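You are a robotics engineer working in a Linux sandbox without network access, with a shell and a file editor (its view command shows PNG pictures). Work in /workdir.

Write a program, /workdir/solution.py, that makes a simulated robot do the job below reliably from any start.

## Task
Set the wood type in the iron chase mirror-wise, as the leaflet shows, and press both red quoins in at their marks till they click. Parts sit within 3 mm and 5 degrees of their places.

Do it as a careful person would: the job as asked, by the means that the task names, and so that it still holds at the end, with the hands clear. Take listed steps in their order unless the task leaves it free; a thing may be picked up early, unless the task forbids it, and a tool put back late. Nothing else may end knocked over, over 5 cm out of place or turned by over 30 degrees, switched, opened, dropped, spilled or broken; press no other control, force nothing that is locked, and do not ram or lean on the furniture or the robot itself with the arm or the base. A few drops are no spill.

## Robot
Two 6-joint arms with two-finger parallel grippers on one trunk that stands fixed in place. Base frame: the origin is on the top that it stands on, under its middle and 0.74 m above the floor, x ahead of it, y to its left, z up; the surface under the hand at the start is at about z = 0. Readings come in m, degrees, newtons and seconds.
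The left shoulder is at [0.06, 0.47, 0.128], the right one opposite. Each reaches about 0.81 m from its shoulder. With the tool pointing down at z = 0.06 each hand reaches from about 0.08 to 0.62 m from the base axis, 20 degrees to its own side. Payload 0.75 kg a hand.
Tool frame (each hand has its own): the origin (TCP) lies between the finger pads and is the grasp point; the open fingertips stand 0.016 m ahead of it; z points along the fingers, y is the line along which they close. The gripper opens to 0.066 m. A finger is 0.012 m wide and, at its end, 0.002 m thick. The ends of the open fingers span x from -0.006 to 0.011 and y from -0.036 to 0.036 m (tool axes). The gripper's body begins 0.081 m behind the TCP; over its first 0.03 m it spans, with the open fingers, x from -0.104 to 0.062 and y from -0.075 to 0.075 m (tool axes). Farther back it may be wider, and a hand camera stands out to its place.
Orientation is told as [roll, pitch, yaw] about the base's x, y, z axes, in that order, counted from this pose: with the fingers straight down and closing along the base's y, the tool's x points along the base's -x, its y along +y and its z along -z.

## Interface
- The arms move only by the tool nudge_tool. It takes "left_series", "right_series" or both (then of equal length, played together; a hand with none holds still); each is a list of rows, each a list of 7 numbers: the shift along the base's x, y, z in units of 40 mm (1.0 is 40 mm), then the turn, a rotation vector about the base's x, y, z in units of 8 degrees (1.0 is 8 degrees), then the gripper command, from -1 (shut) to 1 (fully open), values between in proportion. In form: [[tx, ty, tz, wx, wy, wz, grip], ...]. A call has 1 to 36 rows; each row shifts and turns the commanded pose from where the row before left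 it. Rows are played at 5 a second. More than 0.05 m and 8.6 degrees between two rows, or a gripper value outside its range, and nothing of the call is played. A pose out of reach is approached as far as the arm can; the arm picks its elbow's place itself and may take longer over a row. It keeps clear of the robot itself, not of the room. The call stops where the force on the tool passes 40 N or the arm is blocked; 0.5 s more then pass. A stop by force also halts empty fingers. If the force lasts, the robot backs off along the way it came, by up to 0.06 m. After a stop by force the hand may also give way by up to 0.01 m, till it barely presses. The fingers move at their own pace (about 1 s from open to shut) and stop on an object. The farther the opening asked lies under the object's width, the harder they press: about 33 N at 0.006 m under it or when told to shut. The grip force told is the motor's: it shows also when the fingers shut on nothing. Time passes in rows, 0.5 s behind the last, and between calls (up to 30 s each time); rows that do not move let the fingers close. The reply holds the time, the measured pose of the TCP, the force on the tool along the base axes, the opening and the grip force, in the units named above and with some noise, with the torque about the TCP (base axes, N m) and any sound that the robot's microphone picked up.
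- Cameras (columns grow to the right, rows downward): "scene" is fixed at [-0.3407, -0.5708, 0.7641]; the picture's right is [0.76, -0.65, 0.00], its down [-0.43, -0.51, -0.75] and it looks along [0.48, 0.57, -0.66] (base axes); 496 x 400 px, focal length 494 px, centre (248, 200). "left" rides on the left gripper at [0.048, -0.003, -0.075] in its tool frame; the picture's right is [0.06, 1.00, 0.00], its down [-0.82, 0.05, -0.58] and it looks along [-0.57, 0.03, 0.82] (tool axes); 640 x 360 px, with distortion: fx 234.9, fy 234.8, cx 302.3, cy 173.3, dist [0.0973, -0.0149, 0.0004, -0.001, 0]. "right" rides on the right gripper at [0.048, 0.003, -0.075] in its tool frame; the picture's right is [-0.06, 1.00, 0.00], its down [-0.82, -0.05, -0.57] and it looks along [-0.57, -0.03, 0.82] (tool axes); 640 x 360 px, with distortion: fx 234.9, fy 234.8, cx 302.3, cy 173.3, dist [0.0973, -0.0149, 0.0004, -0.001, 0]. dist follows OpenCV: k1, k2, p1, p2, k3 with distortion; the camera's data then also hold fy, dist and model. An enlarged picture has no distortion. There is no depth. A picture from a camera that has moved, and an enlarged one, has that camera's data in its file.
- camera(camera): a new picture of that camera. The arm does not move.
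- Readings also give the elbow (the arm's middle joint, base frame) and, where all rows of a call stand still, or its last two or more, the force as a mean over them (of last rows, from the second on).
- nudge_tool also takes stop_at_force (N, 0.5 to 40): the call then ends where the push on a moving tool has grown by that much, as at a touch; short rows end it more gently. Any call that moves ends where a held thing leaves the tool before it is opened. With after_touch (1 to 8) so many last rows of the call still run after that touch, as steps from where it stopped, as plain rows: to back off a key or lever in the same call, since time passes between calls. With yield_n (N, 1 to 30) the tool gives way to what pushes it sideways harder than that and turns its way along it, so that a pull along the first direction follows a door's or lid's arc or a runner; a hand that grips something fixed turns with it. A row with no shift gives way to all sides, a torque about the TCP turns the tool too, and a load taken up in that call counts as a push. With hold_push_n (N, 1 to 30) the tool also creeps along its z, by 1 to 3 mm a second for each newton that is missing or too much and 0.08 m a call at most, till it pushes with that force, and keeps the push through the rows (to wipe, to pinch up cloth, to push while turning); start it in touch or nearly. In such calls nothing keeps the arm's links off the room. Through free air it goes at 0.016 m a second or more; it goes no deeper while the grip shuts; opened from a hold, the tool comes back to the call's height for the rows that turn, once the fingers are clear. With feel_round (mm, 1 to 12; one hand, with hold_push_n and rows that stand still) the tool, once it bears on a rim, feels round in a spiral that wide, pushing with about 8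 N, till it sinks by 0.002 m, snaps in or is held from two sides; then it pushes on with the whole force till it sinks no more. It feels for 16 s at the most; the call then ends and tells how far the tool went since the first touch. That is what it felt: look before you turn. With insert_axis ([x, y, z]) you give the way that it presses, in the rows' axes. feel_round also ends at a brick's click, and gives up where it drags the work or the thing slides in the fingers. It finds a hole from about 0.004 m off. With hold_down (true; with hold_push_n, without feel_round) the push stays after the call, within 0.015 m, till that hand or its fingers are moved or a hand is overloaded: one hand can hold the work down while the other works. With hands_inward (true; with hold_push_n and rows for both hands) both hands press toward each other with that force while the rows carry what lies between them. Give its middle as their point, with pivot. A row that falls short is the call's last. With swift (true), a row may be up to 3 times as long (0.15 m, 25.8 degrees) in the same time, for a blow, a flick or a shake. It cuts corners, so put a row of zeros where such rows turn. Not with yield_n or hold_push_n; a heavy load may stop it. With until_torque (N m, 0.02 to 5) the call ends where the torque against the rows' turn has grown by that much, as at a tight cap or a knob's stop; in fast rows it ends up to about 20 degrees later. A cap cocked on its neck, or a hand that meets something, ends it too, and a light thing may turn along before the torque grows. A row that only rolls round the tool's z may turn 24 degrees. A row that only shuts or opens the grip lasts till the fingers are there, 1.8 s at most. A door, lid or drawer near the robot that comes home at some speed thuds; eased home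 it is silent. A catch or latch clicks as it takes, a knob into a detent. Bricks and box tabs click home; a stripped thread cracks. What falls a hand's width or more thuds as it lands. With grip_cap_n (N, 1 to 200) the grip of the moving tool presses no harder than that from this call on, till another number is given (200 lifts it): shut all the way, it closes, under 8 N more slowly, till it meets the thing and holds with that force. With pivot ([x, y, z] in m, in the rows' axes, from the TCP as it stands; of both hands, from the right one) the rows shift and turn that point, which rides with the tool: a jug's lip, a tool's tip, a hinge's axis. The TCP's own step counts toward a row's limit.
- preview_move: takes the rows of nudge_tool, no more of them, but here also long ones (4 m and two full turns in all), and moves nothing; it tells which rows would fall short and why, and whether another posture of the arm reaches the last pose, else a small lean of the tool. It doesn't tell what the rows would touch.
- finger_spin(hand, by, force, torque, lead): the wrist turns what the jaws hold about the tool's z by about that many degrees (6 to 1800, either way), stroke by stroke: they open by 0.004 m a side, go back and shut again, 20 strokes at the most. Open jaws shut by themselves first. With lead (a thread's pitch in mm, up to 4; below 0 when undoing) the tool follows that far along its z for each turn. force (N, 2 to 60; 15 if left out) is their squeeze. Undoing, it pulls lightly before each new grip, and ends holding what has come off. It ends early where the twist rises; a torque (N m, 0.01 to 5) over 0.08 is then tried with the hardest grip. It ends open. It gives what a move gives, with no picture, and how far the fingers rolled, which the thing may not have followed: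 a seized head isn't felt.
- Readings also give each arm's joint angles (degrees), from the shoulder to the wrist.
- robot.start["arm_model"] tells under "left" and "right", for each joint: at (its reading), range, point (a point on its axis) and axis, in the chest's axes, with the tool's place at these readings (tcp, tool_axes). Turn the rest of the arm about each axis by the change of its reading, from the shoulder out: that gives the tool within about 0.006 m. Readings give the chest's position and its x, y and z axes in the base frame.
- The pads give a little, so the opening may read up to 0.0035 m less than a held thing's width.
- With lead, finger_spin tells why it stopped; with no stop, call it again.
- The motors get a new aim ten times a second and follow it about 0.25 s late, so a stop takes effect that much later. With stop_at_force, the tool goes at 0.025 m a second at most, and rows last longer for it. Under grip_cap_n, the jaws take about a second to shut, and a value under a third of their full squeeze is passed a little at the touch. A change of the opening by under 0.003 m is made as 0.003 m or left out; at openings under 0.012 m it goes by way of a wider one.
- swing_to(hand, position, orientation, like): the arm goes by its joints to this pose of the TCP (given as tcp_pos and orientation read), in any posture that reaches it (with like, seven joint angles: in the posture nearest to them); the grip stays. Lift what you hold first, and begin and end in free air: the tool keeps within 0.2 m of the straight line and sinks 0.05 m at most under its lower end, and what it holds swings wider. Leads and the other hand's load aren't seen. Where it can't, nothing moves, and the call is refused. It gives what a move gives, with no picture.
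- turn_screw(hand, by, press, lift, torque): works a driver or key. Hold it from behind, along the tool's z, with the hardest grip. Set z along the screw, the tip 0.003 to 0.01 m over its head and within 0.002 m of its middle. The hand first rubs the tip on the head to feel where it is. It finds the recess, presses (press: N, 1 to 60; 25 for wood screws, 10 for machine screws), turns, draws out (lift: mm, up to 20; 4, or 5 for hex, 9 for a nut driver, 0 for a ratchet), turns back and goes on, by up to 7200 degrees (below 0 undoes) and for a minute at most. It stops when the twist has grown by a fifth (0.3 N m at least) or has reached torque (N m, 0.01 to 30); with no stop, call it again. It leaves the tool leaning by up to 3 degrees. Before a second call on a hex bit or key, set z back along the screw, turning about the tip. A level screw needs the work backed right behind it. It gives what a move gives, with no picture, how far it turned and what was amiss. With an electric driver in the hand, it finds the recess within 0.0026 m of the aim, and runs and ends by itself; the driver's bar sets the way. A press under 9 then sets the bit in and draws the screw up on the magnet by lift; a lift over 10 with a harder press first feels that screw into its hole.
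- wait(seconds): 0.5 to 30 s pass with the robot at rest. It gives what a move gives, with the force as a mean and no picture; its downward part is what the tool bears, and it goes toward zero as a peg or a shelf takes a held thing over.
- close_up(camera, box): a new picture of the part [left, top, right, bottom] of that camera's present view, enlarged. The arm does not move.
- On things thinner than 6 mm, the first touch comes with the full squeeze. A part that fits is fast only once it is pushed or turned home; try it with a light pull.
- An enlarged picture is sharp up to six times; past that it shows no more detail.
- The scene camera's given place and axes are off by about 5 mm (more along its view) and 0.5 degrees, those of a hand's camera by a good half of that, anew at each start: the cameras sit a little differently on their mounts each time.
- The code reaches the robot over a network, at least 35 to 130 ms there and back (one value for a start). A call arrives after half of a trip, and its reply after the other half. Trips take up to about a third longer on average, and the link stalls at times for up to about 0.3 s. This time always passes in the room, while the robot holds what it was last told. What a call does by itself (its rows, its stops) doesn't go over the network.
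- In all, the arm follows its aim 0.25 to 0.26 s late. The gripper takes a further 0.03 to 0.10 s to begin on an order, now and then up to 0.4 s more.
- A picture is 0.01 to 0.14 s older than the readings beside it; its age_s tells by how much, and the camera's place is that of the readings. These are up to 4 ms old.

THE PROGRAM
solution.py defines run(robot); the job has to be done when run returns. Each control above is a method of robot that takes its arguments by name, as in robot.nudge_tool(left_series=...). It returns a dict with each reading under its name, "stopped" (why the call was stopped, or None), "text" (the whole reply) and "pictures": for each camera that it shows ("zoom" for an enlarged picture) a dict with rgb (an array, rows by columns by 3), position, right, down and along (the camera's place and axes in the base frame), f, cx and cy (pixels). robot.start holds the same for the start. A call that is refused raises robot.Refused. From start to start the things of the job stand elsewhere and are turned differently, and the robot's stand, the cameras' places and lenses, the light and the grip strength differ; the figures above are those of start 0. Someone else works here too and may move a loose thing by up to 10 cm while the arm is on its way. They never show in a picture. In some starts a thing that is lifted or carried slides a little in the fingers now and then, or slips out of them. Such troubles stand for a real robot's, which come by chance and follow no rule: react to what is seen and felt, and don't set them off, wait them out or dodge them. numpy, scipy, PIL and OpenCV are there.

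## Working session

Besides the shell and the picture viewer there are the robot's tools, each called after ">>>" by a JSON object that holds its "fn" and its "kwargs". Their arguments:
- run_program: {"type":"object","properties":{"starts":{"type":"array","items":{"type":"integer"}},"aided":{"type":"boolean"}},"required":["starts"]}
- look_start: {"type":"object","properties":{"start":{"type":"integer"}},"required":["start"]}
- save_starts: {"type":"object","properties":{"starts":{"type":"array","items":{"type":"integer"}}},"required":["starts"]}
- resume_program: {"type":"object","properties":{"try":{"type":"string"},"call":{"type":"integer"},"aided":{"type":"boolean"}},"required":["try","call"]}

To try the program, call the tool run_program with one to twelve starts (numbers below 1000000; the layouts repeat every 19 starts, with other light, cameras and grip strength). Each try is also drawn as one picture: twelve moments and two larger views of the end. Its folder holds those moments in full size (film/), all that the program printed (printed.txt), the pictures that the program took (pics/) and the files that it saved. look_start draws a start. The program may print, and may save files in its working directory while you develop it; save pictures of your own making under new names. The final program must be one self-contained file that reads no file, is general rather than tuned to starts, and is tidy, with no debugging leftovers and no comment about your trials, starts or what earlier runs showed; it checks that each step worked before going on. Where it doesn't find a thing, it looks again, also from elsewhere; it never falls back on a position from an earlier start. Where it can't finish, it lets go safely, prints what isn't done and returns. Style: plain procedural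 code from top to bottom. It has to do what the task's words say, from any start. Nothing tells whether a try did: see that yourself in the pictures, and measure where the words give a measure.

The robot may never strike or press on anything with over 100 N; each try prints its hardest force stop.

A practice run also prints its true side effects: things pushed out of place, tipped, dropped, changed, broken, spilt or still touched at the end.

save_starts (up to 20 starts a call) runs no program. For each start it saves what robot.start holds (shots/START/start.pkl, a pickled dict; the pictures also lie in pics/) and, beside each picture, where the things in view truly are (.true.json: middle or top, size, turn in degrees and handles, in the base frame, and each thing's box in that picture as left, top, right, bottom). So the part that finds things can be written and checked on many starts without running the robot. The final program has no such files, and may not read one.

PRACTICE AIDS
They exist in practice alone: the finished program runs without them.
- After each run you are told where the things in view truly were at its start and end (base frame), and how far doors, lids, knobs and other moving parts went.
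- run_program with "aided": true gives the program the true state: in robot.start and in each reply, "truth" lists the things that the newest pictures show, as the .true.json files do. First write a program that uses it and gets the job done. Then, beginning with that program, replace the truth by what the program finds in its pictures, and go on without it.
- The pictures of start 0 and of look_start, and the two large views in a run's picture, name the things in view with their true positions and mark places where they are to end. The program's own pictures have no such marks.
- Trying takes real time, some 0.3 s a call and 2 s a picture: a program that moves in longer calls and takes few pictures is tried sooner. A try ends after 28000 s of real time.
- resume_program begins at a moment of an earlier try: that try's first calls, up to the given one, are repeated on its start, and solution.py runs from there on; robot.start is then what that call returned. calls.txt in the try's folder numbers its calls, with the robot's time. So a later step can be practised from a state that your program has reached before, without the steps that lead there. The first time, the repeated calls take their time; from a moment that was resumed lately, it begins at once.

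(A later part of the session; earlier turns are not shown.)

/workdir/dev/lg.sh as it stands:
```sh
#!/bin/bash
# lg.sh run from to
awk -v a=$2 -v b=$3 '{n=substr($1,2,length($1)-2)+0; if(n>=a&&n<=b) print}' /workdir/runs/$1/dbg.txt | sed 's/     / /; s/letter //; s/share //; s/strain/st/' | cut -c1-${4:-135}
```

View /workdir/view/a.png

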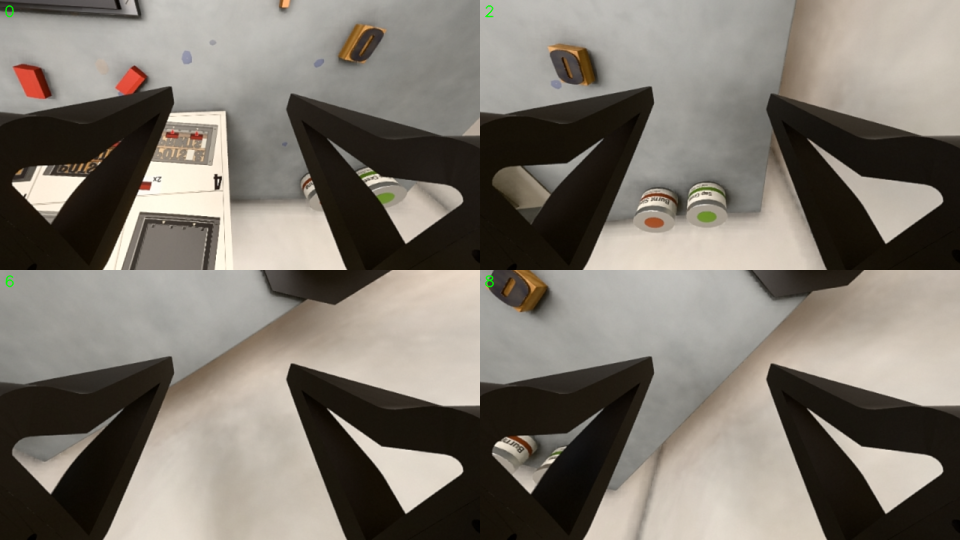

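```bash
cd /workdir; dev/lg.sh 025_start106 690 812 130 | grep -v "identify\|second\|place [STNIRP] " | tail -62; dev/lg.sh 025_start106 930 1040 130 | grep -v "identify\|second\|place [STNIRP] \|grip q"
```

```text
[690] grip quoin 0.90 n 235 st 0.1 | moved 0.1 0.0 -0.2 -0.0 0.1 -0.1 | grip 0.9 0.0 11.3 126.7 -0.2 -127.7 w 42.9
[693] grip quoin 0.80 n 235 st 0.0 | moved 0.1 0.0 0.1 0.1 0.1 0.0 | grip 1.0 0.0 11.4 126.6 -0.0 -127.8 w 42.9
[703] quoin 226.8 -288.1 8.0 -125.9 3.0 125.9 right cost 12.7 grip 0.0 0.0 11.0 81.7 -0.0 -160.4 via 448.1 -283.7 0.0 0.0 0.0 72.1
[712] grip quoin 0.97 n 167 st 1.3 | moved -1.5 0.0 0.2 -0.0 0.7 -0.1 | grip -0.4 0.0 9.3 81.0 -0.1 -160.7 w 42.9
[715] grip quoin 0.98 n 167 st 0.1 | moved -0.1 0.0 -0.0 -0.0 0.4 0.0 | grip -0.4 0.0 9.3 80.4 -0.1 -161.0 w 42.9
[721] quoin 448.1 -217.9 8.1 -12.9 89.0 12.6 right cost 38.5 grip 0.0 0.0 11.0 69.4 -69.1 -69.1 via 114.8 -212.9 8.0 -47.4 80.7 47
[730] grip quoin 0.87 n 198 st 0.3 | moved -0.7 0.0 -0.4 -0.0 0.1 -0.0 | grip -0.7 0.2 11.0 69.4 -69.2 -69.1 w 20.9
[735] grip quoin 0.76 n 197 st 0.0 | moved 0.0 -0.0 -0.0 0.0 0.0 -0.0 | grip -0.7 0.2 11.0 69.3 -69.2 -69.1 w 20.9
[744] quoin 115.0 -213.8 8.0 -47.4 80.7 47.4 right cost 13.5 grip 0.0 0.0 11.0 94.0 -0.0 -153.5 via 81.8 -162.2 0.0 0.0 0.0 54.0 t
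[753] grip quoin 0.81 n 172 st 0.5 | moved -0.0 0.0 -1.1 -0.1 0.0 -0.1 | grip -1.3 0.0 11.4 93.8 -0.1 -153.6 w 42.9
[756] grip quoin 0.98 n 173 st 0.2 | moved -0.1 0.0 -0.1 -0.0 0.6 -0.0 | grip -1.4 0.0 11.4 93.0 -0.2 -154.1 w 42.9
[761] quoin 82.1 -163.5 0.0 0.0 0.0 54.0 right cost 0.0 grip 0.0 0.0 14.0 0.0 0.0 0.0  t 1433
[771] grip quoin 0.87 n 273 st 0.1 | moved 0.1 0.0 -0.2 -0.1 0.1 -0.1 | grip -0.1 -0.0 14.3 0.1 -0.2 0.1 w 42.9
[773] grip quoin 0.85 n 274 st 0.0 | moved 0.1 -0.0 0.3 -0.0 -0.0 0.0 | grip -0.2 -0.0 14.1 0.1 -0.2 0.1 w 42.9
[774] chase  0.76 n 216 st 2.3 | 0.5 0.9 -1.2 0.8 0.4 -0.1
[778] near -0.2 -5.2 14.1 0.2 -0.1 0.1
[779] low -0.1 -4.6 11.2 0.6 -0.3 0.1
[780] left 1.7 4.5 13.9 -5.4 -0.5 0.0
[781] down 1.8 8.2 13.1 1.3 -0.7 -0.1
[782] down 2.4 11.1 11.6 1.3 -0.7 -0.0
[783] down 2.0 12.0 11.4 1.4 -0.7 0.3
[787] grip quoin 0.89 n 264 st 10.2 | moved -0.6 -0.1 3.7 -0.6 -2.1 -0.5 | grip 0.2 0.1 10.4 0.7 2.0 0.6 w 43.0
[788] chase  0.78 n 224 st 1.7 | 0.4 0.9 -1.1 0.7 0.2 -0.0
[790] near 0.4 -5.5 14.6 0.1 -0.0 -0.0
[791] low 1.8 -4.0 12.1 0.8 -0.2 0.1
[792] left 3.7 5.0 14.6 -5.4 -0.6 -0.3
[793] down 4.5 9.7 14.8 1.9 -1.1 -0.1
[794] down 5.1 12.8 12.3 1.7 -0.9 -0.2
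[795] down 4.7 14.1 11.9 2.0 -1.0 -0.1
[799] grip quoin 0.90 n 253 st 6.1 | moved -0.5 -0.1 3.2 -0.6 -0.3 -0.3 | grip 0.6 0.3 7.1 1.3 2.2 0.9 w 43.2
[800] chase  0.82 n 222 st 1.9 | 0.3 0.9 -0.8 0.8 0.1 -0.1
[802] near 0.0 -5.1 13.1 0.2 -0.2 -0.2
[803] low 0.8 -4.6 11.3 0.5 -0.3 0.1
[804] left 3.7 5.7 13.9 -5.3 -0.7 0.0
[805] down 3.8 9.3 14.4 1.5 -1.0 -0.1
[806] down 4.1 13.1 12.5 1.6 -0.9 -0.0
[807] down 4.2 14.0 12.4 1.9 -0.9 0.2
[809] !! Trouble: the quoin does not go down into its place
[934] quoin 69.2 -204.8 0.0 0.0 0.0 -13.3 right cost 0.0 grip 0.0 0.0 14.0 0.0 0.0 0.0  t 1768
[947] chase  0.80 n 218 st 1.7 | 0.3 0.8 -0.9 0.7 0.2 -0.0
[949] near -2.1 -3.2 6.7 0.1 0.2 0.2
[950] low -2.1 -2.7 1.1 0.1 0.2 0.2
[951] left -2.4 -0.8 3.2 -6.9 0.4 0.1
[952] down -2.0 -0.3 1.3 -0.1 0.2 0.4
[953] press 7 -55.1 45.2 -0.1 0.7 0.6 0.3 [0.6, 4.7, 11.3] ['heard: snap']
[957] quoin 446.9 -283.0 0.0 0.0 0.0 72.1 right cost 0.0 grip 0.0 0.0 14.0 0.0 0.0 0.0  t 1812
[971] chase  0.73 n 144 st 0.8 | 0.2 1.7 -0.5 0.4 -0.1 0.0
[974] near 0.4 -5.6 13.4 0.4 -0.3 0.1
[975] low 1.1 -3.8 10.2 0.8 -0.5 -0.1
[976] left 2.4 3.2 12.9 -5.5 -0.6 -0.1
[977] down 2.2 8.8 11.1 1.6 -1.0 -0.0
[978] down 3.0 10.7 10.2 1.3 -0.9 -0.1
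[979] down 3.0 11.9 10.1 1.5 -0.9 -0.0
[984] chase  0.69 n 139 st 0.9 | 0.2 1.5 -0.8 0.4 -0.0 0.0
[986] near 0.8 -5.2 13.5 0.4 -0.3 0.0
[987] low 1.7 -4.2 11.2 0.8 -0.5 -0.1
[988] left 3.4 4.2 13.8 -5.2 -0.7 -0.3
[989] down 3.1 9.3 12.6 2.0 -0.9 -0.3
[990] down 3.7 12.7 11.1 1.8 -0.9 -0.3
[991] down 3.7 13.7 11.1 2.0 -0.9 -0.1
[996] chase  0.72 n 127 st 1.3 | 0.2 1.4 -0.8 0.6 0.1 -0.0
[999] near -1.1 -4.6 11.3 0.0 0.3 0.1
[1000] low -2.4 -4.1 3.8 -0.1 0.5 0.3
[1001] left -2.6 -1.0 5.8 -6.7 0.3 0.3
[1002] down -2.9 -0.9 4.1 -0.0 0.2 -0.4
[1003] press 7 -55.4 -44.6 2.8 0.5 0.4 -0.4 [3.1, 7.0, 15.4] []
[1004] press 11 -55.4 -44.6 2.7 0.7 0.3 -0.5 [2.0, 6.8, 20.7] []
[1005] press 15 -55.5 -44.6 2.7 0.8 0.1 -0.5 [3.7, 8.7, 24.2] []
[1006] press 19 -55.5 -44.6 2.7 0.8 -0.1 -0.5 [2.5, 8.2, 25.6] []
[1007] press 23 -55.4 -44.5 2.6 0.9 -0.2 -0.5 [3.3, 8.7, 28.3] []
[1008] press 26 -55.5 -44.4 2.6 0.9 -0.3 -0.5 [3.9, 10.4, 31.2] []
[1009] !! Trouble: the right arm was stopped: stopped in row 6 (right hand): the force on the tool passed its limit at 40 N (the r
[1019] quoin 42.9 -133.4 0.0 0.0 0.0 43.7 right cost 0.0 grip 0.0 0.0 14.0 0.0 0.0 0.0  t 1991
[1032] chase  0.73 n 115 st 1.0 | 0.1 1.5 -0.7 0.5 0.1 -0.0
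[1034] near -1.7 -3.9 7.9 0.0 0.3 0.1
[1035] low -1.7 -4.2 2.3 0.0 0.2 0.2
[1036] left -1.7 -0.9 4.9 -6.7 0.4 0.2
[1037] down -1.8 -0.9 2.3 0.0 0.3 0.3
[1038] press 7 -54.5 -44.7 0.7 0.5 0.4 0.2 [1.8, 4.7, 15.5] []
[1039] press 11 -55.0 -44.7 -0.5 0.5 0.3 0.3 [2.5, 4.3, 14.9] ['heard: snap']
```

```bash
cd /workdir; ls; wc -l src/*.py; cat src/a_head.py src/b_arm.py
```

```text
__pycache__
dev
fallback_v1.py
pics
runs
shots
solution.py
src
src_v1
src_v2
src_v3
start0
view
   78 src/a_head.py
  215 src/b_arm.py
  259 src/c_see.py
  160 src/d_chase.py
  305 src/e_parts.py
  247 src/f_plan.py
  125 src/g_hand.py
  182 src/h_set.py
  218 src/i_run.py
 1789 total
"""Sets the wood type in the chase and locks it with the two quoins.

Lengths are in mm, angles in radians, poses are 4 x 4 matrices in the base frame.
The hand's frame lies between the fingertips: x toward its camera, y along the jaws, z up the fingers.
A part's frame lies in the middle of its foot: y along the side that is gripped, z up.
The chase's frame lies in the middle of its floor: x toward the far wall, y to the left.
"""
import re
from types import SimpleNamespace as Record

import cv2
import numpy as np
from scipy.spatial.transform import Rotation

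DEG = np.pi / 180
X, Y, Z = np.eye(3)


class Trouble(Exception):
    """A step did not work."""


# ---------------------------------------------------------------- poses

def shift(x=0.0, y=0.0, z=0.0):
    T = np.eye(4)
    T[:3, 3] = x, y, z
    return T


def turn(vector):
    T = np.eye(4)
    T[:3, :3] = cv2.Rodrigues(np.asarray(vector, float))[0]
    return T


def twist(step):
    return shift(*step[:3]) @ turn(step[3:])


def untwist(T):
    return np.r_[T[:3, 3], Rotation.from_matrix(T[:3, :3]).as_rotvec()]


def inv(T):
    return np.linalg.inv(T)


def apply(T, points):
    return np.asarray(points) @ T[:3, :3].T + T[:3, 3]


def heading(T):
    """The turn of a pose about the vertical."""
    return np.arctan2(-T[0, 1], T[1, 1])


def tilt_of(T):
    return np.arccos(np.clip(T[2, 2], -1, 1))


def apart(A, B):
    """The distance and the angle between two poses."""
    step = untwist(inv(A) @ B)
    return np.linalg.norm(step[:3]), np.linalg.norm(step[3:])


def sigmas(x, y, z, roll, pitch, yaw):
    """How far a pose may be off, given in mm and degrees, as columns of twists."""
    return np.diag([x, y, z, roll * DEG, pitch * DEG, yaw * DEG])


def carried(T, spread):
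    """The twists of one frame as those of another, in which it has the pose T."""
    spin = T[:3, :3] @ spread[3:]
    return np.r_[T[:3, :3] @ spread[:3] + np.cross(T[:3, 3], spin.T).T, spin]


# ---------------------------------------------------------------- the arms

LINKS = ((0, 0, 0), (0, 0, 0), (59.55, 0, 300), (0, 0, 300), (0, 0, 0), (0, 0, 0))
AXES = (Z, Y, Y, Z, Y, Z)
PALM = 199.8                                            # from the wrist to the TCP
TIPS = shift(3.67, 0, 16.35) @ turn(np.pi * X)          # the hand's frame in the tool's
LOWEST = np.array([-172, -100, 28, -172, 8, -172]) * DEG
HIGHEST = np.array([172, 67, 174, 172, 123, 172]) * DEG
STIFFNESS = np.array([150, 265, 227, 78, 140, 10.4]) * 1000       # N mm a radian
OPEN = 66.0

# What keeps a joint off its aim, as first guesses that every move improves: an error in the
# tracked aim (6), friction (6), sag of shoulder and elbow, shoulder friction that grows with load.
LAG = np.r_[np.zeros(6), 0.16, 0.5, 0.38, 0.12, 0.18, 0.17, 0.183, 0.115, 0.088]
LAG_DOUBT = np.r_[8, 8, 8, 1.5, 1.5, 1.5, 0.05, 0.2, 0.1, 0.04, 0.05, 0.05, 0.02, 0.03, 0.02] ** 2
AIM_LOST = np.r_[LAG_DOUBT[:6], np.zeros(9)]
LAG_DRIFT = np.r_[0.15, 0.15, 0.2, 0.02, 0.02, 0.02, np.zeros(9)] ** 2
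AIM_NOISE = np.r_[0.55, 0.55, 0.55, 0.14, 0.14, 0.14] ** 2


def joint_frames(arm, q):
    frames = [shift(*arm.shoulder)]
    for link, axis, angle in zip(LINKS, AXES, q):
        frames.append(frames[-1] @ shift(*link) @ turn(axis * angle))
    return frames[1:]


def tool_at(arm, q):
    return joint_frames(arm, q)[-1] @ shift(z=PALM)


def jacobian(arm, q):
    frames = joint_frames(arm, q)
    axes = np.array([T[:3, :3] @ axis for T, axis in zip(frames, AXES)])
    levers = apply(frames[-1], PALM * Z) - np.array([T[:3, 3] for T in frames])
    return np.r_[np.cross(axes, levers).T, axes.T]


def joints_for(arm, tool):
    """The joint angles that put the tool there, or as near as the arm reaches."""
    wrist = apply(tool, -PALM * Z) - arm.shoulder
    upper, fore = np.linalg.norm(LINKS[2]), np.linalg.norm(LINKS[3])
    kink = np.arctan2(LINKS[2][0], LINKS[2][2])
    bend = np.arccos(np.clip((wrist @ wrist - upper ** 2 - fore ** 2) / (2 * upper * fore), -1, 1))
    waist = np.arctan2(wrist[1], wrist[0])
    lean = (np.arctan2(np.hypot(*wrist[:2]), wrist[2]) - kink
            - np.arctan2(fore * np.sin(bend), upper + fore * np.cos(bend)))
    R = (turn(Z * waist) @ turn(Y * (lean + bend + kink))).T @ tool
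    return np.array([waist, lean, bend + kink, np.arctan2(R[1, 2], R[0, 2]),
                     np.arccos(np.clip(R[2, 2], -1, 1)), np.arctan2(R[2, 1], -R[2, 0])])


def hand_at(arm, q):
    """Where the hand truly is when the joints read q."""
    return tool_at(arm, q + arm.offset) @ TIPS


def joints_to(arm, hand):
    """What the joints read when the hand truly is there."""
    return joints_for(arm, hand @ inv(TIPS)) - arm.offset


def within_reach(arm, hand):
    q = joints_to(arm, hand)
    return bool(np.all((q > LOWEST) & (q < HIGHEST)))


def read_tool(arm, reply):
    T = shift(*np.array(reply[arm.name + '_tcp_pos']) * 1000)
    T[:3, :3] = Rotation.from_euler('xyz', reply[arm.name + '_orientation'], degrees=True).as_matrix()
    return T @ turn(np.pi * Y)


def take_readings(arm, reply):
    arm.q = joints_for(arm, read_tool(arm, reply))
    arm.hand = hand_at(arm, arm.q)
    arm.width = reply[arm.name + '_width'] * 1000


def new_arm(robot, name, side, sounds):
    arm = Record(robot=robot, name=name, side=side, shoulder=np.array([60, 470 * side, 128.0]),
                 offset=np.zeros(6), lag=LAG.copy(), doubt=np.diag(LAG_DOUBT),
                 opening=OPEN, force=np.zeros(3), sounds=sounds, load=None)
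    take_readings(arm, robot.start)
    arm.aim = read_tool(arm, robot.start)
    arm.told_mount = inv(arm.aim @ TIPS) @ told_camera(robot.start['pictures'][name])
    arm.mount = arm.told_mount
    return arm


def lag_terms(arm, q, way):
    """Degrees by which each joint rests off its aim, for each unit of the entries of LAG."""
    frames = joint_frames(arm, q)
    outward = frames[0][:3, 0]
    elbow, wrist = ((frames[k][:3, 3] - arm.shoulder) @ outward / 1000 for k in (2, 3))
    tilt = 0.67 * frames[5][:3, 2] @ outward
    load = 7.36 * elbow + 11.8 * wrist + tilt
    terms = np.zeros((6, len(LAG)))
    terms[:, :6] = np.linalg.inv(jacobian(arm, q)) @ sigmas(1, 1, 1, 1, 1, 1) / DEG
    terms[:, 6:12] = -np.diag(way)
    terms[1, 12], terms[2, 13], terms[1, 14] = load, 11.8 * (wrist - elbow) + tilt, -way[1] * abs(load)
    return terms


def learn_lag(arm, way):
    """After a move through free air: a Kalman step on the joints that were sliding."""
    sliding = np.abs(way) > 0.9
    terms = lag_terms(arm, arm.q, way)[sliding]
    miss = (arm.q - joints_for(arm, arm.aim))[sliding] / DEG - terms @ arm.lag
    arm.doubt += np.diag(LAG_DRIFT)
    scatter = (terms @ arm.doubt @ terms.T + terms[:, :6] * AIM_NOISE @ terms[:, :6].T
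               + 0.05 ** 2 * np.eye(len(miss)))
    if miss @ np.linalg.solve(scatter, miss) > 45:
        arm.doubt += np.diag(AIM_LOST) / 4
        return
    gain = arm.doubt @ terms.T @ np.linalg.inv(scatter)
    arm.lag += gain @ miss
    arm.doubt -= gain @ terms @ arm.doubt


def rows_for(arm, aims, longest=1):
    rows = []
    for before, aim in zip([arm.aim] + aims, aims):
        step = np.r_[(aim[:3, 3] - before[:3, 3]) / 40, untwist(aim @ inv(before))[3:] / (8 * DEG)]
        count = max(1, int(np.ceil(max(np.linalg.norm(step[:3]), np.linalg.norm(step[3:])) / longest)))
        rows += [[float(v) for v in (*step / count, 2 * arm.opening / OPEN - 1)]] * count
    return rows


def play(arm, aims):
    """Sends the tool's aim through these poses."""
    rows = rows_for(arm, aims)
    for first in range(0, len(rows), 36):
        try:
            reply = arm.robot.nudge_tool(**{arm.name + '_series': rows[first:first + 36]})
        except arm.robot.Refused as refusal:
            raise Trouble('a move of the %s arm was refused: %s' % (arm.name, refusal))
        arm.aim = aims[-1]
        take_readings(arm, reply)
        arm.sounds += re.findall('snap|pop', str(reply.get('heard')))
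        if reply['stopped'] or 'out of reach' in reply['text']:
            arm.aim, arm.force = read_tool(arm, reply), np.zeros(3)
            arm.doubt += np.diag(AIM_LOST)
            raise Trouble('the %s arm was stopped: %s' % (arm.name, reply['stopped'] or 'out of reach'))


def path(arm, start, goal, speed, effort=0):
    """Joint readings, one a row, on a way that runs evenly in radius, bearing and height."""
    first, last = joints_to(arm, start), joints_to(arm, goal)
    ends = np.array([T[:3, 3] - arm.shoulder for T in (start, goal)])
    polar = np.c_[np.hypot(ends[:, 0], ends[:, 1]), np.arctan2(ends[:, 1], ends[:, 0]), ends[:, 2]]
    length = max(np.linalg.norm(ends[1] - ends[0]), 220 * apart(start, goal)[1], 220 * abs(last[5] - first[5]))
    steps = []
    for t in np.linspace(0, 1, int(max(length / (0.2 * speed), min(effort, 5))) + 2)[1:]:
        radius, bearing, height = polar[0] + t * (polar[1] - polar[0])
        hand = hand_at(arm, first + t * (last - first))
        hand[:3, 3] = arm.shoulder + (radius * np.cos(bearing), radius * np.sin(bearing), height)
        steps.append(joints_to(arm, hand))
    return steps


def give(arm, q, force):
    """How far the joints' aims must lie beyond q for the fingertips to press with this force."""
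    lever = (tool_at(arm, q) @ TIPS - tool_at(arm, q))[:3, 3]
    return jacobian(arm, q).T @ np.r_[force, np.cross(lever, force)] / STIFFNESS


def move(arm, goal, speed=150, force=None):
    """Moves the hand there, leading each joint by its friction and sag.

    With a force (N, base axes), the hand is expected to touch something and presses on it so hard.
    """
    if not within_reach(arm, goal):
        raise Trouble('a place is out of the reach of the %s arm' % arm.name)
    touching = force is not None
    force = np.array(force if touching else (0, 0, 0), float)
    steps = [arm.q] + path(arm, arm.hand, goal, speed, np.linalg.norm(force - arm.force))
    steps = np.array([q + give(arm, q, f) for q, f in zip(steps, np.linspace(arm.force, force, len(steps)))])
    ways = np.tanh(np.diff(steps, axis=0) * min(len(steps) - 1, 4) / (0.08 * DEG))
    way = ways[-1]
    rows = [(steps[0], ways[0])] + list(zip(steps[1:], ways)) + [(steps[-1], way)] * 2
    aims = [tool_at(arm, q - lag_terms(arm, q, w) @ arm.lag * DEG) for q, w in rows]
    eased = tool_at(arm, steps[-1] - lag_terms(arm, steps[-1], way * (1, 0, 0, 1, 1, 1)) @ arm.lag * DEG)
    arm.force = force
    play(arm, aims + [aims[-1] if touching else eased])
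    if not touching:
        arm.aim = aims[-1]
        learn_lag(arm, way)
        arm.aim = shift(*eased[:3, 3] + arm.lag[:3]) @ turn(arm.lag[3:6] * DEG) @ shift(*-eased[:3, 3]) @ eased
        arm.lag[:6] = 0


def settle(arm, goal, within=1.2, speed=60):
    """Moves there through free air, and again while the readings lie too far off."""
    for _ in range(4):
        move(arm, goal, speed)
        distance, angle = apart(arm.hand, goal)
        if distance < within and angle < 0.45 * within * DEG:
            return
    if distance > 4:
        raise Trouble('something is in the way of the %s hand' % arm.name)


def ease_off(arm, weight):
    """Takes the aim back to the hand, which friction holds where it is, and leaves it this weight (N)."""
    arm.force = -weight * Z
    q = arm.q + give(arm, arm.q, arm.force)
    play(arm, [tool_at(arm, q - lag_terms(arm, q, np.zeros(6)) @ arm.lag * DEG)] * 3)


def set_jaws(arm, opening):
    arm.opening = min(opening, OPEN)
    play(arm, [arm.aim])
```

```bash
cd /workdir; cat src/c_see.py src/d_chase.py
```

```text
# ---------------------------------------------------------------- pictures

# One finger of the shut hand: a pointed prism, and the bow behind it.
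FINGER = ([(4.97, 0, 0), (4.97, 1.94, 0), (-4.97, 0, 0), (-4.97, 1.94, 0),
           (16.8, 6, 60), (16.8, 28.9, 60), (-31.9, 7.6, 75), (-31.9, 35.7, 75)],
          [(16, 5.5, 54), (16, 24, 54), (26, 7, 61), (26, 24, 61), (27, 8, 74), (27, 24, 74),
           (18, 8, 84), (18, 30, 84), (-30, 8, 80), (-30, 30, 80)])
FINGER_EDGES = np.array([[(4.97, 1.84, 0), (13.1, 20.46, 41.35)], [(-4.97, -0.1, 0), (-28.77, 6.6, 66.35)],
                         [(4.97, -0.1, 0), (-4.97, -0.1, 0)]])


def tones(rgb):
    """Lightness, warmth and greenness, on a scale that depends little on the light."""
    return np.log(rgb + np.float32(50)) @ np.float32([(16.7, 35, -17.5), (16.7, 0, 35), (16.7, -35, -17.5)])


def told_camera(picture):
    T = shift(*np.array(picture['position']) * 1000)
    T[:3, :3] = Rotation.from_matrix(np.array([picture[k] for k in ('right', 'down', 'along')]).T).as_matrix()
    return T


def project(view, points):
    """Pixels of points that are given in the camera's frame."""
    depth = np.maximum(points[..., 2], 1.0)
    x, y = points[..., 0] / depth, points[..., 1] / depth
    k1, k2, p1, p2 = view.dist[:4]
    r = np.minimum(x * x + y * y, 4.0)
    swell = 1 + k1 * r + k2 * r * r
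    x, y = x * swell + 2 * p1 * x * y + p2 * (r + 2 * x * x), y * swell + p1 * (r + 2 * y * y) + 2 * p2 * x * y
    return np.stack([x, y], -1) * view.focal + view.centre


def finger_mask(view, arm):
    mask = np.zeros(view.rgb.shape[:2], np.uint8)
    margin = int(1.6 * view.focal[0] / 100) + 1
    for side in (1, -1):
        for hull in FINGER:
            corners = (np.array(hull) + Y * arm.width / 2) * (1, side, 1)
            lines = corners[:, None] + np.linspace(0, 1, 12)[:, None, None, None] * (corners - corners[:, None])
            pixels = project(view, apply(inv(arm.mount), lines.reshape(-1, 3)))
            cv2.fillConvexPoly(mask, cv2.convexHull(pixels.clip(-5000, 5000).astype(np.int32)), 1)
    return cv2.dilate(mask, cv2.getStructuringElement(cv2.MORPH_ELLIPSE, (2 * margin + 1,) * 2)) > 0


def new_view(arm, picture):
    """A picture with its camera; one that is enlarged more than twice is shrunk to that."""
    shrink = min(1.0, 480 / picture['f'])
    rgb = cv2.resize(picture['rgb'], None, fx=shrink, fy=shrink, interpolation=cv2.INTER_AREA)
    view = Record(rgb=rgb, dist=picture.get('dist', (0, 0, 0, 0)), arm=arm,
                  focal=np.array([picture['f'], picture.get('fy', picture['f'])]) * shrink,
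                  centre=np.array([picture['cx'], picture['cy']]) * shrink - 0.5)
    view.q = joints_for(arm, told_camera(picture) @ inv(arm.told_mount) @ inv(TIPS))
    view.hand = hand_at(arm, view.q)
    view.camera = view.hand @ arm.mount
    view.tones = tones(rgb)
    view.covered = finger_mask(view, arm)
    return view


def look(arm, around=None):
    """A picture from the hand's camera, enlarged round these points if any are given."""
    if around is None:
        view = arm.lens = new_view(arm, arm.robot.camera(camera=arm.name)['pictures'][arm.name])
    else:
        pixels = project(arm.lens, apply(inv(arm.hand @ arm.mount), around))
        size = np.array(arm.lens.rgb.shape[1::-1])
        half = size / 2 * np.clip((np.ptp(pixels, axis=0) / size).max(), 1 / 4, 1)
        middle = np.clip((pixels.min(0) + pixels.max(0)) / 2, half, size - half)
        box = [float(v) for v in (*middle - half, *middle + half)]
        view = new_view(arm, arm.robot.close_up(camera=arm.name, box=box)['pictures']['zoom'])
    arm.q, arm.hand = view.q, view.hand
    return view


# ---------------------------------------------------------------- edge models
# A model has a bevel, solids (convex, as planes) that hide things, and marks: points on its edges,
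# each with the edge's direction and the normals of the two faces that meet there.
# Where it gleams, the rim of its upper face shows more clearly than its outline.

TRUENESS = 0.2          # how far a model's edges may be from the true ones


def rect(x0, x1, y0, y1):
    return [(x0, y0), (x1, y0), (x1, y1), (x0, y1)]


def new_model(solids, marks, bevel=0, gleams=False, **more):
    return Record(solids=solids, marks=marks, bevel=bevel, gleams=gleams, **more)


def moved(T, solid):
    normals = solid[:, :3] @ T[:3, :3].T
    return np.c_[normals, solid[:, 3] + normals @ T[:3, 3]]


def prism(outline, low, high, T=np.eye(4)):
    """A solid from an anticlockwise outline, with its upper, lower and upright edges."""
    outline = np.array(outline, float)
    side = np.roll(outline, -1, 0) - outline
    normals = np.c_[side[:, 1], -side[:, 0], 0 * side[:, 0]] / np.linalg.norm(side, axis=1)[:, None]
    foot, top = (np.c_[outline, np.full(len(outline), z)] for z in (low, high))
    up = np.tile(Z, (len(outline), 1))
    solid = np.r_[np.c_[normals, (normals * foot).sum(1)], [(0, 0, 1, high), (0, 0, -1, -low)]]
    edges = np.array([np.stack([top, np.roll(top, -1, 0), normals, up], 1),
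                      np.stack([foot, np.roll(foot, -1, 0), normals, -up], 1),
                      np.stack([foot, top, normals, np.roll(normals, 1, 0)], 1)]) @ T[:3, :3].T
    edges[:, :, :2] += T[:3, 3]
    return moved(T, solid), edges


def marks_on(edges, step):
    marks = []
    for start, end, one, other in edges:
        length = np.linalg.norm(end - start)
        count = max(1, round(length / step))
        marks += [(start + (k + 0.5) / count * (end - start), (end - start) / length, one, other)
                  for k in range(count)]
    return np.array(marks)


def hidden(points, eye, solids):
    result = np.zeros(len(points), bool)
    for solid in solids:
        here = points @ solid[:, :3].T - solid[:, 3] + 0.1
        there = solid[:, :3] @ eye - solid[:, 3] + 0.1
        crossing = here / np.where(here == there, 1, here - there)
        enters = np.where((here > 0) & (there <= 0), crossing, 0).max(1)
        leaves = np.where((here <= 0) & (there > 0), crossing, 1).min(1)
        result |= (enters < leaves) & ~((here > 0) & (there > 0)).any(1)
    return result


def in_sight(view, points):
    """Which points (base frame) fall into the picture, clear of the fingers."""
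    local = apply(inv(view.camera), points)
    pixels = project(view, local)
    inside = ((local[..., 2] > 20) & (np.hypot(local[..., 0], local[..., 1]) < 1.6 * local[..., 2])
              & (pixels > 3).all(-1) & (pixels < np.array(view.rgb.shape[1::-1]) - 4).all(-1))
    u, v = pixels[inside].astype(int).T
    inside[inside] = ~view.covered[v, u]
    return inside


def visible_marks(view, model, T, others=()):
    """The marks that the view shows, each moved to where the eye sees its bevelled edge."""
    eye = apply(inv(T), view.camera[:3, 3])
    marks = model.marks[in_sight(view, apply(T, model.marks[:, 0]))]
    toward = (eye - marks[:, 0]) / np.linalg.norm(eye - marks[:, 0], axis=1)[:, None]
    facing = (toward[:, None] * marks[:, 2:]).sum(2)
    shown = ((facing.max(1) > 0.05) & ~hidden(marks[:, 0], eye, model.solids)
             & ~hidden(apply(T, marks[:, 0]), view.camera[:3, 3], others))
    share = np.where(facing.min(1) > 0, 0.5, abs(facing[:, 0]) > abs(facing[:, 1]))
    upward = marks[:, 2:] @ T[2, :3] * model.gleams
    share = np.where(upward.max(1) > 0.7, upward.argmax(1), share)[:, None]
    marks[:, 0] -= model.bevel * (share * marks[:, 2] + (1 - share) * marks[:, 3])
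    return marks[shown]


def across(view, T, marks):
    """The marks' pixels and the directions across their edges in the picture."""
    local = inv(view.camera) @ T
    pixels = project(view, apply(local, marks[:, 0]))
    along = project(view, apply(local, marks[:, 0] + 0.1 * marks[:, 1])) - pixels
    return pixels, along[:, ::-1] * (1, -1) / (np.linalg.norm(along, axis=1)[:, None] + 1e-9)


def nearby_edges(view, pixels, normals, reach):
    """The four strongest edges across each pixel: how far off they lie, and how sure they are."""
    steps = np.arange(-reach - 1.5, reach + 1.6, 0.5)
    profile = 0
    for aside in (-2, -1, 0, 1, 2):
        at = ((pixels + aside * normals[:, ::-1] * (-1, 1))[:, None] + steps[:, None] * normals[:, None])
        profile += cv2.remap(view.tones, at.astype(np.float32), None, cv2.INTER_LINEAR,
                             borderMode=cv2.BORDER_REPLICATE) / 5
    slope = np.linalg.norm(profile[:, 2:] - profile[:, :-2], axis=2)
    before, here, after = slope[:, :-2], slope[:, 1:-1], slope[:, 2:]
    place = steps[2:-2] + 0.25 * (after - before) / np.maximum(2 * here - after - before, 1e-6)
    power = np.where((here > before) & (here >= after), here, 0)
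    best = np.argsort(-power, 1)[:, :4]
    return np.take_along_axis(place, best, 1), np.clip((np.take_along_axis(power, best, 1) - 0.9) / 2, 0, 1)


def fit(view, model, guess, spread, reaches=(8, 4, 2), others=(), start=None):
    """Lays the model's edges on the picture's, from a guess that may be off by the spread.

    Gives the pose, the share of the visible marks that found an edge, and the number of those.
    """
    z = np.zeros(spread.shape[1]) if start is None else start
    for reach in reaches:
        T = guess @ twist(spread @ z)
        marks = visible_marks(view, model, T, others)
        if len(marks) < 6:
            return Record(pose=T, share=0.0, hits=0.0, count=0.0, strain=0.0, marks=marks)
        pixels, normals = across(view, T, marks)
        places, power = nearby_edges(view, pixels, normals, reach)

        def drift(pose):
            return ((project(view, apply(inv(view.camera) @ pose, marks[:, 0])) - pixels) * normals).sum(1)

        J = np.stack([drift(T @ twist(0.01 * column)) * 100 for column in spread.T], 1)
        scale = view.focal[0] / np.linalg.norm(apply(T, marks[:, 0]) - view.camera[:3, 3], axis=1).mean()
        for sigma in np.geomspace(0.6 * reach, max(1.1 if model.gleams else 0.5, 0.15 * reach, TRUENESS * scale), 6):
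            gaps = places - drift(guess @ twist(spread @ z))[:, None]
            likely = power * np.exp(-0.5 * (gaps / sigma) ** 2)
            weights = likely / (likely.sum(1, keepdims=True) + 0.2) / (4 * sigma ** 2)
            z = z + np.linalg.solve(J.T @ (J * weights.sum(1)[:, None]) + np.eye(len(z)),
                                    J.T @ (weights * gaps).sum(1) - z)
    hit = likely.max(1)
    clear = np.where(model.gleams & ((marks[:, 2:] @ T[2, :3]).max(1) < 0.7), 0.2, 1)
    return Record(pose=guess @ twist(spread @ z), share=hit @ clear / clear.sum(), hits=hit @ clear,
                  count=clear.sum(), strain=z @ z, marks=marks, hit=hit)


def merit(found):
    return found.hits - 0.4 * found.count - found.strain


def edge_maps(image, blur):
    """For eight directions: how near each pixel is to an edge that runs across that direction."""
    image = cv2.GaussianBlur(tones(image), (0, 0), 0.8)
    slopes = np.array([cv2.Sobel(image, -1, 1, 0), cv2.Sobel(image, -1, 0, 1)]) / 8
    gx, gy = np.take_along_axis(slopes, (slopes ** 2).sum(0).argmax(2)[None, ..., None], 3)[..., 0]
    power, angle = np.clip((np.hypot(gx, gy) - 0.6) / 1.8, 0, 1), np.arctan2(gy, gx)
    disc = cv2.getStructuringElement(cv2.MORPH_ELLIPSE, (2 * int(blur / 2) + 1,) * 2)
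    return np.array([cv2.GaussianBlur(cv2.dilate(power * np.cos(angle - k * np.pi / 8) ** 16, disc), (0, 0), 0.6 * blur)
                     for k in range(8)])


def direction_index(normals):
    return np.round(np.arctan2(normals[..., 1], normals[..., 0]) / np.pi * 8).astype(int) % 8


def search(view, model, guess, spread, blur=6, others=()):
    """Like fit, for a rough guess: tries thousands of poses and fits the most promising ones."""
    marks = visible_marks(view, model, guess, others)
    marks = marks[::max(1, len(marks) // 150)]
    if len(marks) < 6:
        return fit(view, model, guess, spread, others=others)
    maps = np.where(view.covered, 0.15, edge_maps(view.rgb, blur))
    maps = np.pad(maps, ((0, 0), (1, 1), (1, 1)), constant_values=0.15)
    draws = np.random.default_rng(0).normal(size=(4000, spread.shape[1])) * 1.1
    steps = draws @ spread.T
    points = np.einsum('kij,nj->kni', Rotation.from_rotvec(steps[:, 3:]).as_matrix(), marks[:, 0]) + steps[:, None, :3]
    pixels = project(view, apply(inv(view.camera) @ guess, points)) + 1.5
    u, v = pixels.clip(0, np.array(maps.shape[:0:-1]) - 1).astype(int).transpose(2, 0, 1)
    scores = maps[direction_index(across(view, guess, marks)[1]), v, u].mean(1)
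    fits = [fit(view, model, guess, spread, (2 * blur, 8, 4, 2), others, draws[k]) for k in np.argsort(-scores)[:6]]
    return max(fits, key=merit)


def from_above(view, box, height, step):
    """The picture laid flat on the level plane at this height, and where it shows that plane."""
    x, y = np.meshgrid(np.arange(box[0], box[1], step), np.arange(box[2], box[3], step))
    points = np.stack([x, y, np.full(x.shape, height)], -1)
    pixels = project(view, apply(inv(view.camera), points)).astype(np.float32)
    return cv2.remap(view.rgb, pixels, None, cv2.INTER_LINEAR).astype(np.float32), in_sight(view, points)


# ---------------------------------------------------------------- the chase

FLOOR = 12.0                    # its floor above the table
DEPTH, BREADTH, WALL = 61.2, 86.45, 10.0        # half its inside, and the height of its walls
LUG_END, LUG_HEIGHT, MARK = -52.5, 6.7, 45.1


def chase_model():
    solids = [prism(outline, -1, WALL)[0] for outline in (
        rect(DEPTH, 77.5, -102.65, 102.65), rect(-77.5, -DEPTH - 1.6, -102.65, 102.65),
        rect(-77.5, 77.5, BREADTH, 102.65), rect(-77.5, 77.5, -102.65, -BREADTH))]
    inner = prism(rect(-DEPTH, DEPTH, -BREADTH, BREADTH), 0, WALL)[1]
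    inner[:, :, 2] *= -1
    inner[0, 3, :2, 0] -= 1.6
    outer = prism(rect(-77.5, 77.5, -102.65, 102.65), 0, WALL)[1]
    for edges in (inner, outer):
        edges[1, :, 3] = edges[1, :, 2]
    plate, rim = prism(rect(-82.5, 82.5, -120, 120), -FLOOR, 0)
    solids.append(plate)
    edges = [*inner[:2], *outer[:2], *rim[:2]]
    for y in (-71.3, -18.8, 18.8, 71.3):
        lug, corners = prism(rect(-DEPTH, LUG_END, y - 3.8, y + 3.8), 0, LUG_HEIGHT)
        solids.append(lug)
        edges.append(corners[1, :3])
    for y in (-45.35, 45.35):
        edges.append(prism([(-74.1, y + 5.33), (-74.1, y - 5.33), (-64.5, y)], WALL - 1, WALL + 0.1)[1][0])
    return new_model(solids, marks_on(np.concatenate(edges), 3))


CHASE = chase_model()
SURROUNDS = [prism(outline, 0, WALL)[0] for outline in (
    rect(DEPTH, 900, -900, 900), rect(-900, -DEPTH, -900, 900),
    rect(-900, 900, BREADTH, 900), rect(-900, 900, -900, -BREADTH))]
REST = (5, 280, 150)
STATIONS = ((-12, 170, 45), (6, 170, 45), (42, 170, 45), (24, 170, -45), (54, 170, -45), (90, 170, -45),
            (78, 290, -90), (84, 320, -90), (72, 350, 0), (54, 380, -90), (48, 470, -90), (42, 470, -90),
            (42, 470, 45), (42, 470, 90), (24, 380, 0), (6, 380, 45), (12, 320, 0), (-10, 380, -90))


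def upright(x, y, z, yaw):
    return shift(x, y, z) @ turn(Z * yaw)


def station(arm, bearing, radius, height, roll=0):
    """A hand pose in the arm's own terms: degrees toward the middle, distance, height, degrees of roll."""
    angle = -arm.side * bearing * DEG
    return upright(arm.shoulder[0] + radius * np.cos(angle), arm.shoulder[1] + radius * np.sin(angle),
                   height, angle + np.pi + arm.side * roll * DEG)


def calibrate_camera(arm):
    """Finds how the camera sits on the hand, from the outline of the fingers."""
    for bearing in (5, -15, 25):
        move(arm, station(arm, bearing, 280, 150))
        view = look(arm)
        view.covered[:] = False
        edges = [((start + Y * arm.width / 2) * (1, side, 1), (end + Y * arm.width / 2) * (1, side, 1), Z, X)
                 for side in (1, -1) for start, end in FINGER_EDGES]
        fingers = new_model([], marks_on(edges, 0.7))
        found = search(view, fingers, view.hand, carried(arm.mount, sigmas(2.5, 2.5, 3, 0.6, 0.6, 0.6)))
        if found.share > 0.8:
            arm.mount = inv(found.pose) @ view.camera
            return
    raise Trouble('the %s camera does not show its fingers' % arm.name)


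def spot_chase(view):
    """The likeliest pose of the chase in a wide view: a dark frame on a lighter table."""
    box, step = (120, 480, -330, 330), 4
    image, seen = from_above(view, box, FLOOR + WALL, step)
    if seen.sum() < 2000:
        return 0, None
    dark = np.clip(1.4 - 2 * image.mean(2) / np.percentile(image[seen], 65), -0.5, 0.7) * seen
    x, y = np.meshgrid(*[np.arange(-42, 43) * step] * 2)
    best = (0, None)
    for yaw in np.arange(-28, 29, 4) * DEG:
        along, aside = x * np.cos(yaw) + y * np.sin(yaw), y * np.cos(yaw) - x * np.sin(yaw)
        outside = np.maximum(abs(along) - DEPTH, abs(aside) - BREADTH)
        frame = (abs(outside - 8) < 8) * 1.0 - (abs(outside - 44) < 8) * 0.7
        scores = cv2.filter2D(dark, -1, frame, borderType=cv2.BORDER_CONSTANT)
        row, column = np.unravel_index(scores.argmax(), scores.shape)
        if scores.max() > best[0]:
            best = scores.max(), upright(box[0] + column * step, box[2] + row * step, FLOOR, yaw)
    return best


def sight_chase(job, view, guess, doubt):
    """Fits the chase in a view whose own pose may be off by doubt (mm), and learns from that."""
    spread = carried(inv(guess) @ view.hand, sigmas(1, 1, 1, 0.25, 0.25, 0.25) * doubt)
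    found = search(view, CHASE, guess, spread)
    if found.share < 0.6 or len(found.marks) < 250:
        return False
    if not job.sightings:
        job.chase = upright(*found.pose[:2, 3], FLOOR, heading(found.pose))
    job.sightings.append((view.arm, view.q, inv(view.hand) @ found.pose))
    solve_offsets(job)
    return True


def find_chase(job):
    spots = sorted(((*spot_chase(view), view) for view in job.views), key=lambda spot: -spot[0])
    return any(score > 0 and sight_chase(job, view, guess, 9) for score, guess, view in spots[:6])


def solve_offsets(job):
    """The errors of the joint readings and the chase's pose that best explain all sightings of it."""
    def misses(x):
        chase = upright(x[0], x[1], FLOOR, x[2] * DEG)
        result = []
        for arm, q, seen in job.sightings:
            offset = x[3:9] if arm.side > 0 else x[9:]
            hand = tool_at(arm, q + offset * DEG) @ TIPS
            result.append(untwist(inv(hand) @ chase @ inv(seen)) / np.diag(sigmas(0.6, 0.6, 0.6, 0.2, 0.2, 0.2)))
        return np.array(result)

    x = np.r_[job.chase[:2, 3], heading(job.chase) / DEG, job.arms[0].offset / DEG, job.arms[1].offset / DEG]
    prior = np.diag(np.r_[0, 0, 0, np.full(12, 1 / 1.5 ** 2)])
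    for trust in (1e4, 1e2, 12, 12):
        miss = misses(x)
        J = np.stack([(misses(x + 0.01 * unit) - miss).ravel() * 100 for unit in np.eye(len(x))], 1)
        weights = np.repeat(1 / (1 + (miss ** 2).sum(1) / trust), 6)
        x -= np.linalg.solve(J.T @ (J * weights[:, None]) + prior, J.T @ (weights * miss.ravel()) + prior @ x)
    job.chase = upright(x[0], x[1], FLOOR, x[2] * DEG)
    for arm, offset in zip(job.arms, (x[3:9], x[9:])):
        arm.offset = offset * DEG
        arm.hand = hand_at(arm, arm.q)
    for view in job.views:
        view.hand = hand_at(view.arm, view.q)
        view.camera = view.hand @ view.arm.mount


def calibrate_arm(job, arm):
    """Looks at the chase from several sides to learn how the joint readings err."""
    line = job.chase[:3, 3] - arm.shoulder
    distance, bearing = np.hypot(*line[:2]), -arm.side * np.arctan2(line[1], line[0]) / DEG
    count = 0
    for short, aside, height, roll in ((60, 0, 170, 0), (170, 8, 160, -25), (90, -8, 130, 45), (30, 3, 120, 110),
                                       (20, 0, 110, -100), (0, 0, 90, -25), (110, 0, 120, 10), (40, 5, 140, -50)):
        hand = station(arm, bearing + aside, min(distance - short, 530), height, roll)
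        line = hand[:3, 3] - job.chase[:3, 3]
        lean = np.cross(Z, line / np.linalg.norm(line)) * 0.6
        hand[:3, :3] = turn(lean)[:3, :3] @ hand[:3, :3]
        if within_reach(arm, hand):
            move(arm, hand)
            count += sight_chase(job, look(arm), job.chase, 3 if count else 11)
    move(arm, station(arm, *REST))
    if count < 3:
        raise Trouble('the %s camera does not make out the chase' % arm.name)


def survey(arm, aside=0):
    """Wide views that together show the arm's half of the table."""
    views = []
    for bearing, radius, roll in STATIONS:
        move(arm, station(arm, bearing + aside, radius, 180, roll), 200)
        views.append(look(arm))
    move(arm, station(arm, *REST))
    return views
```

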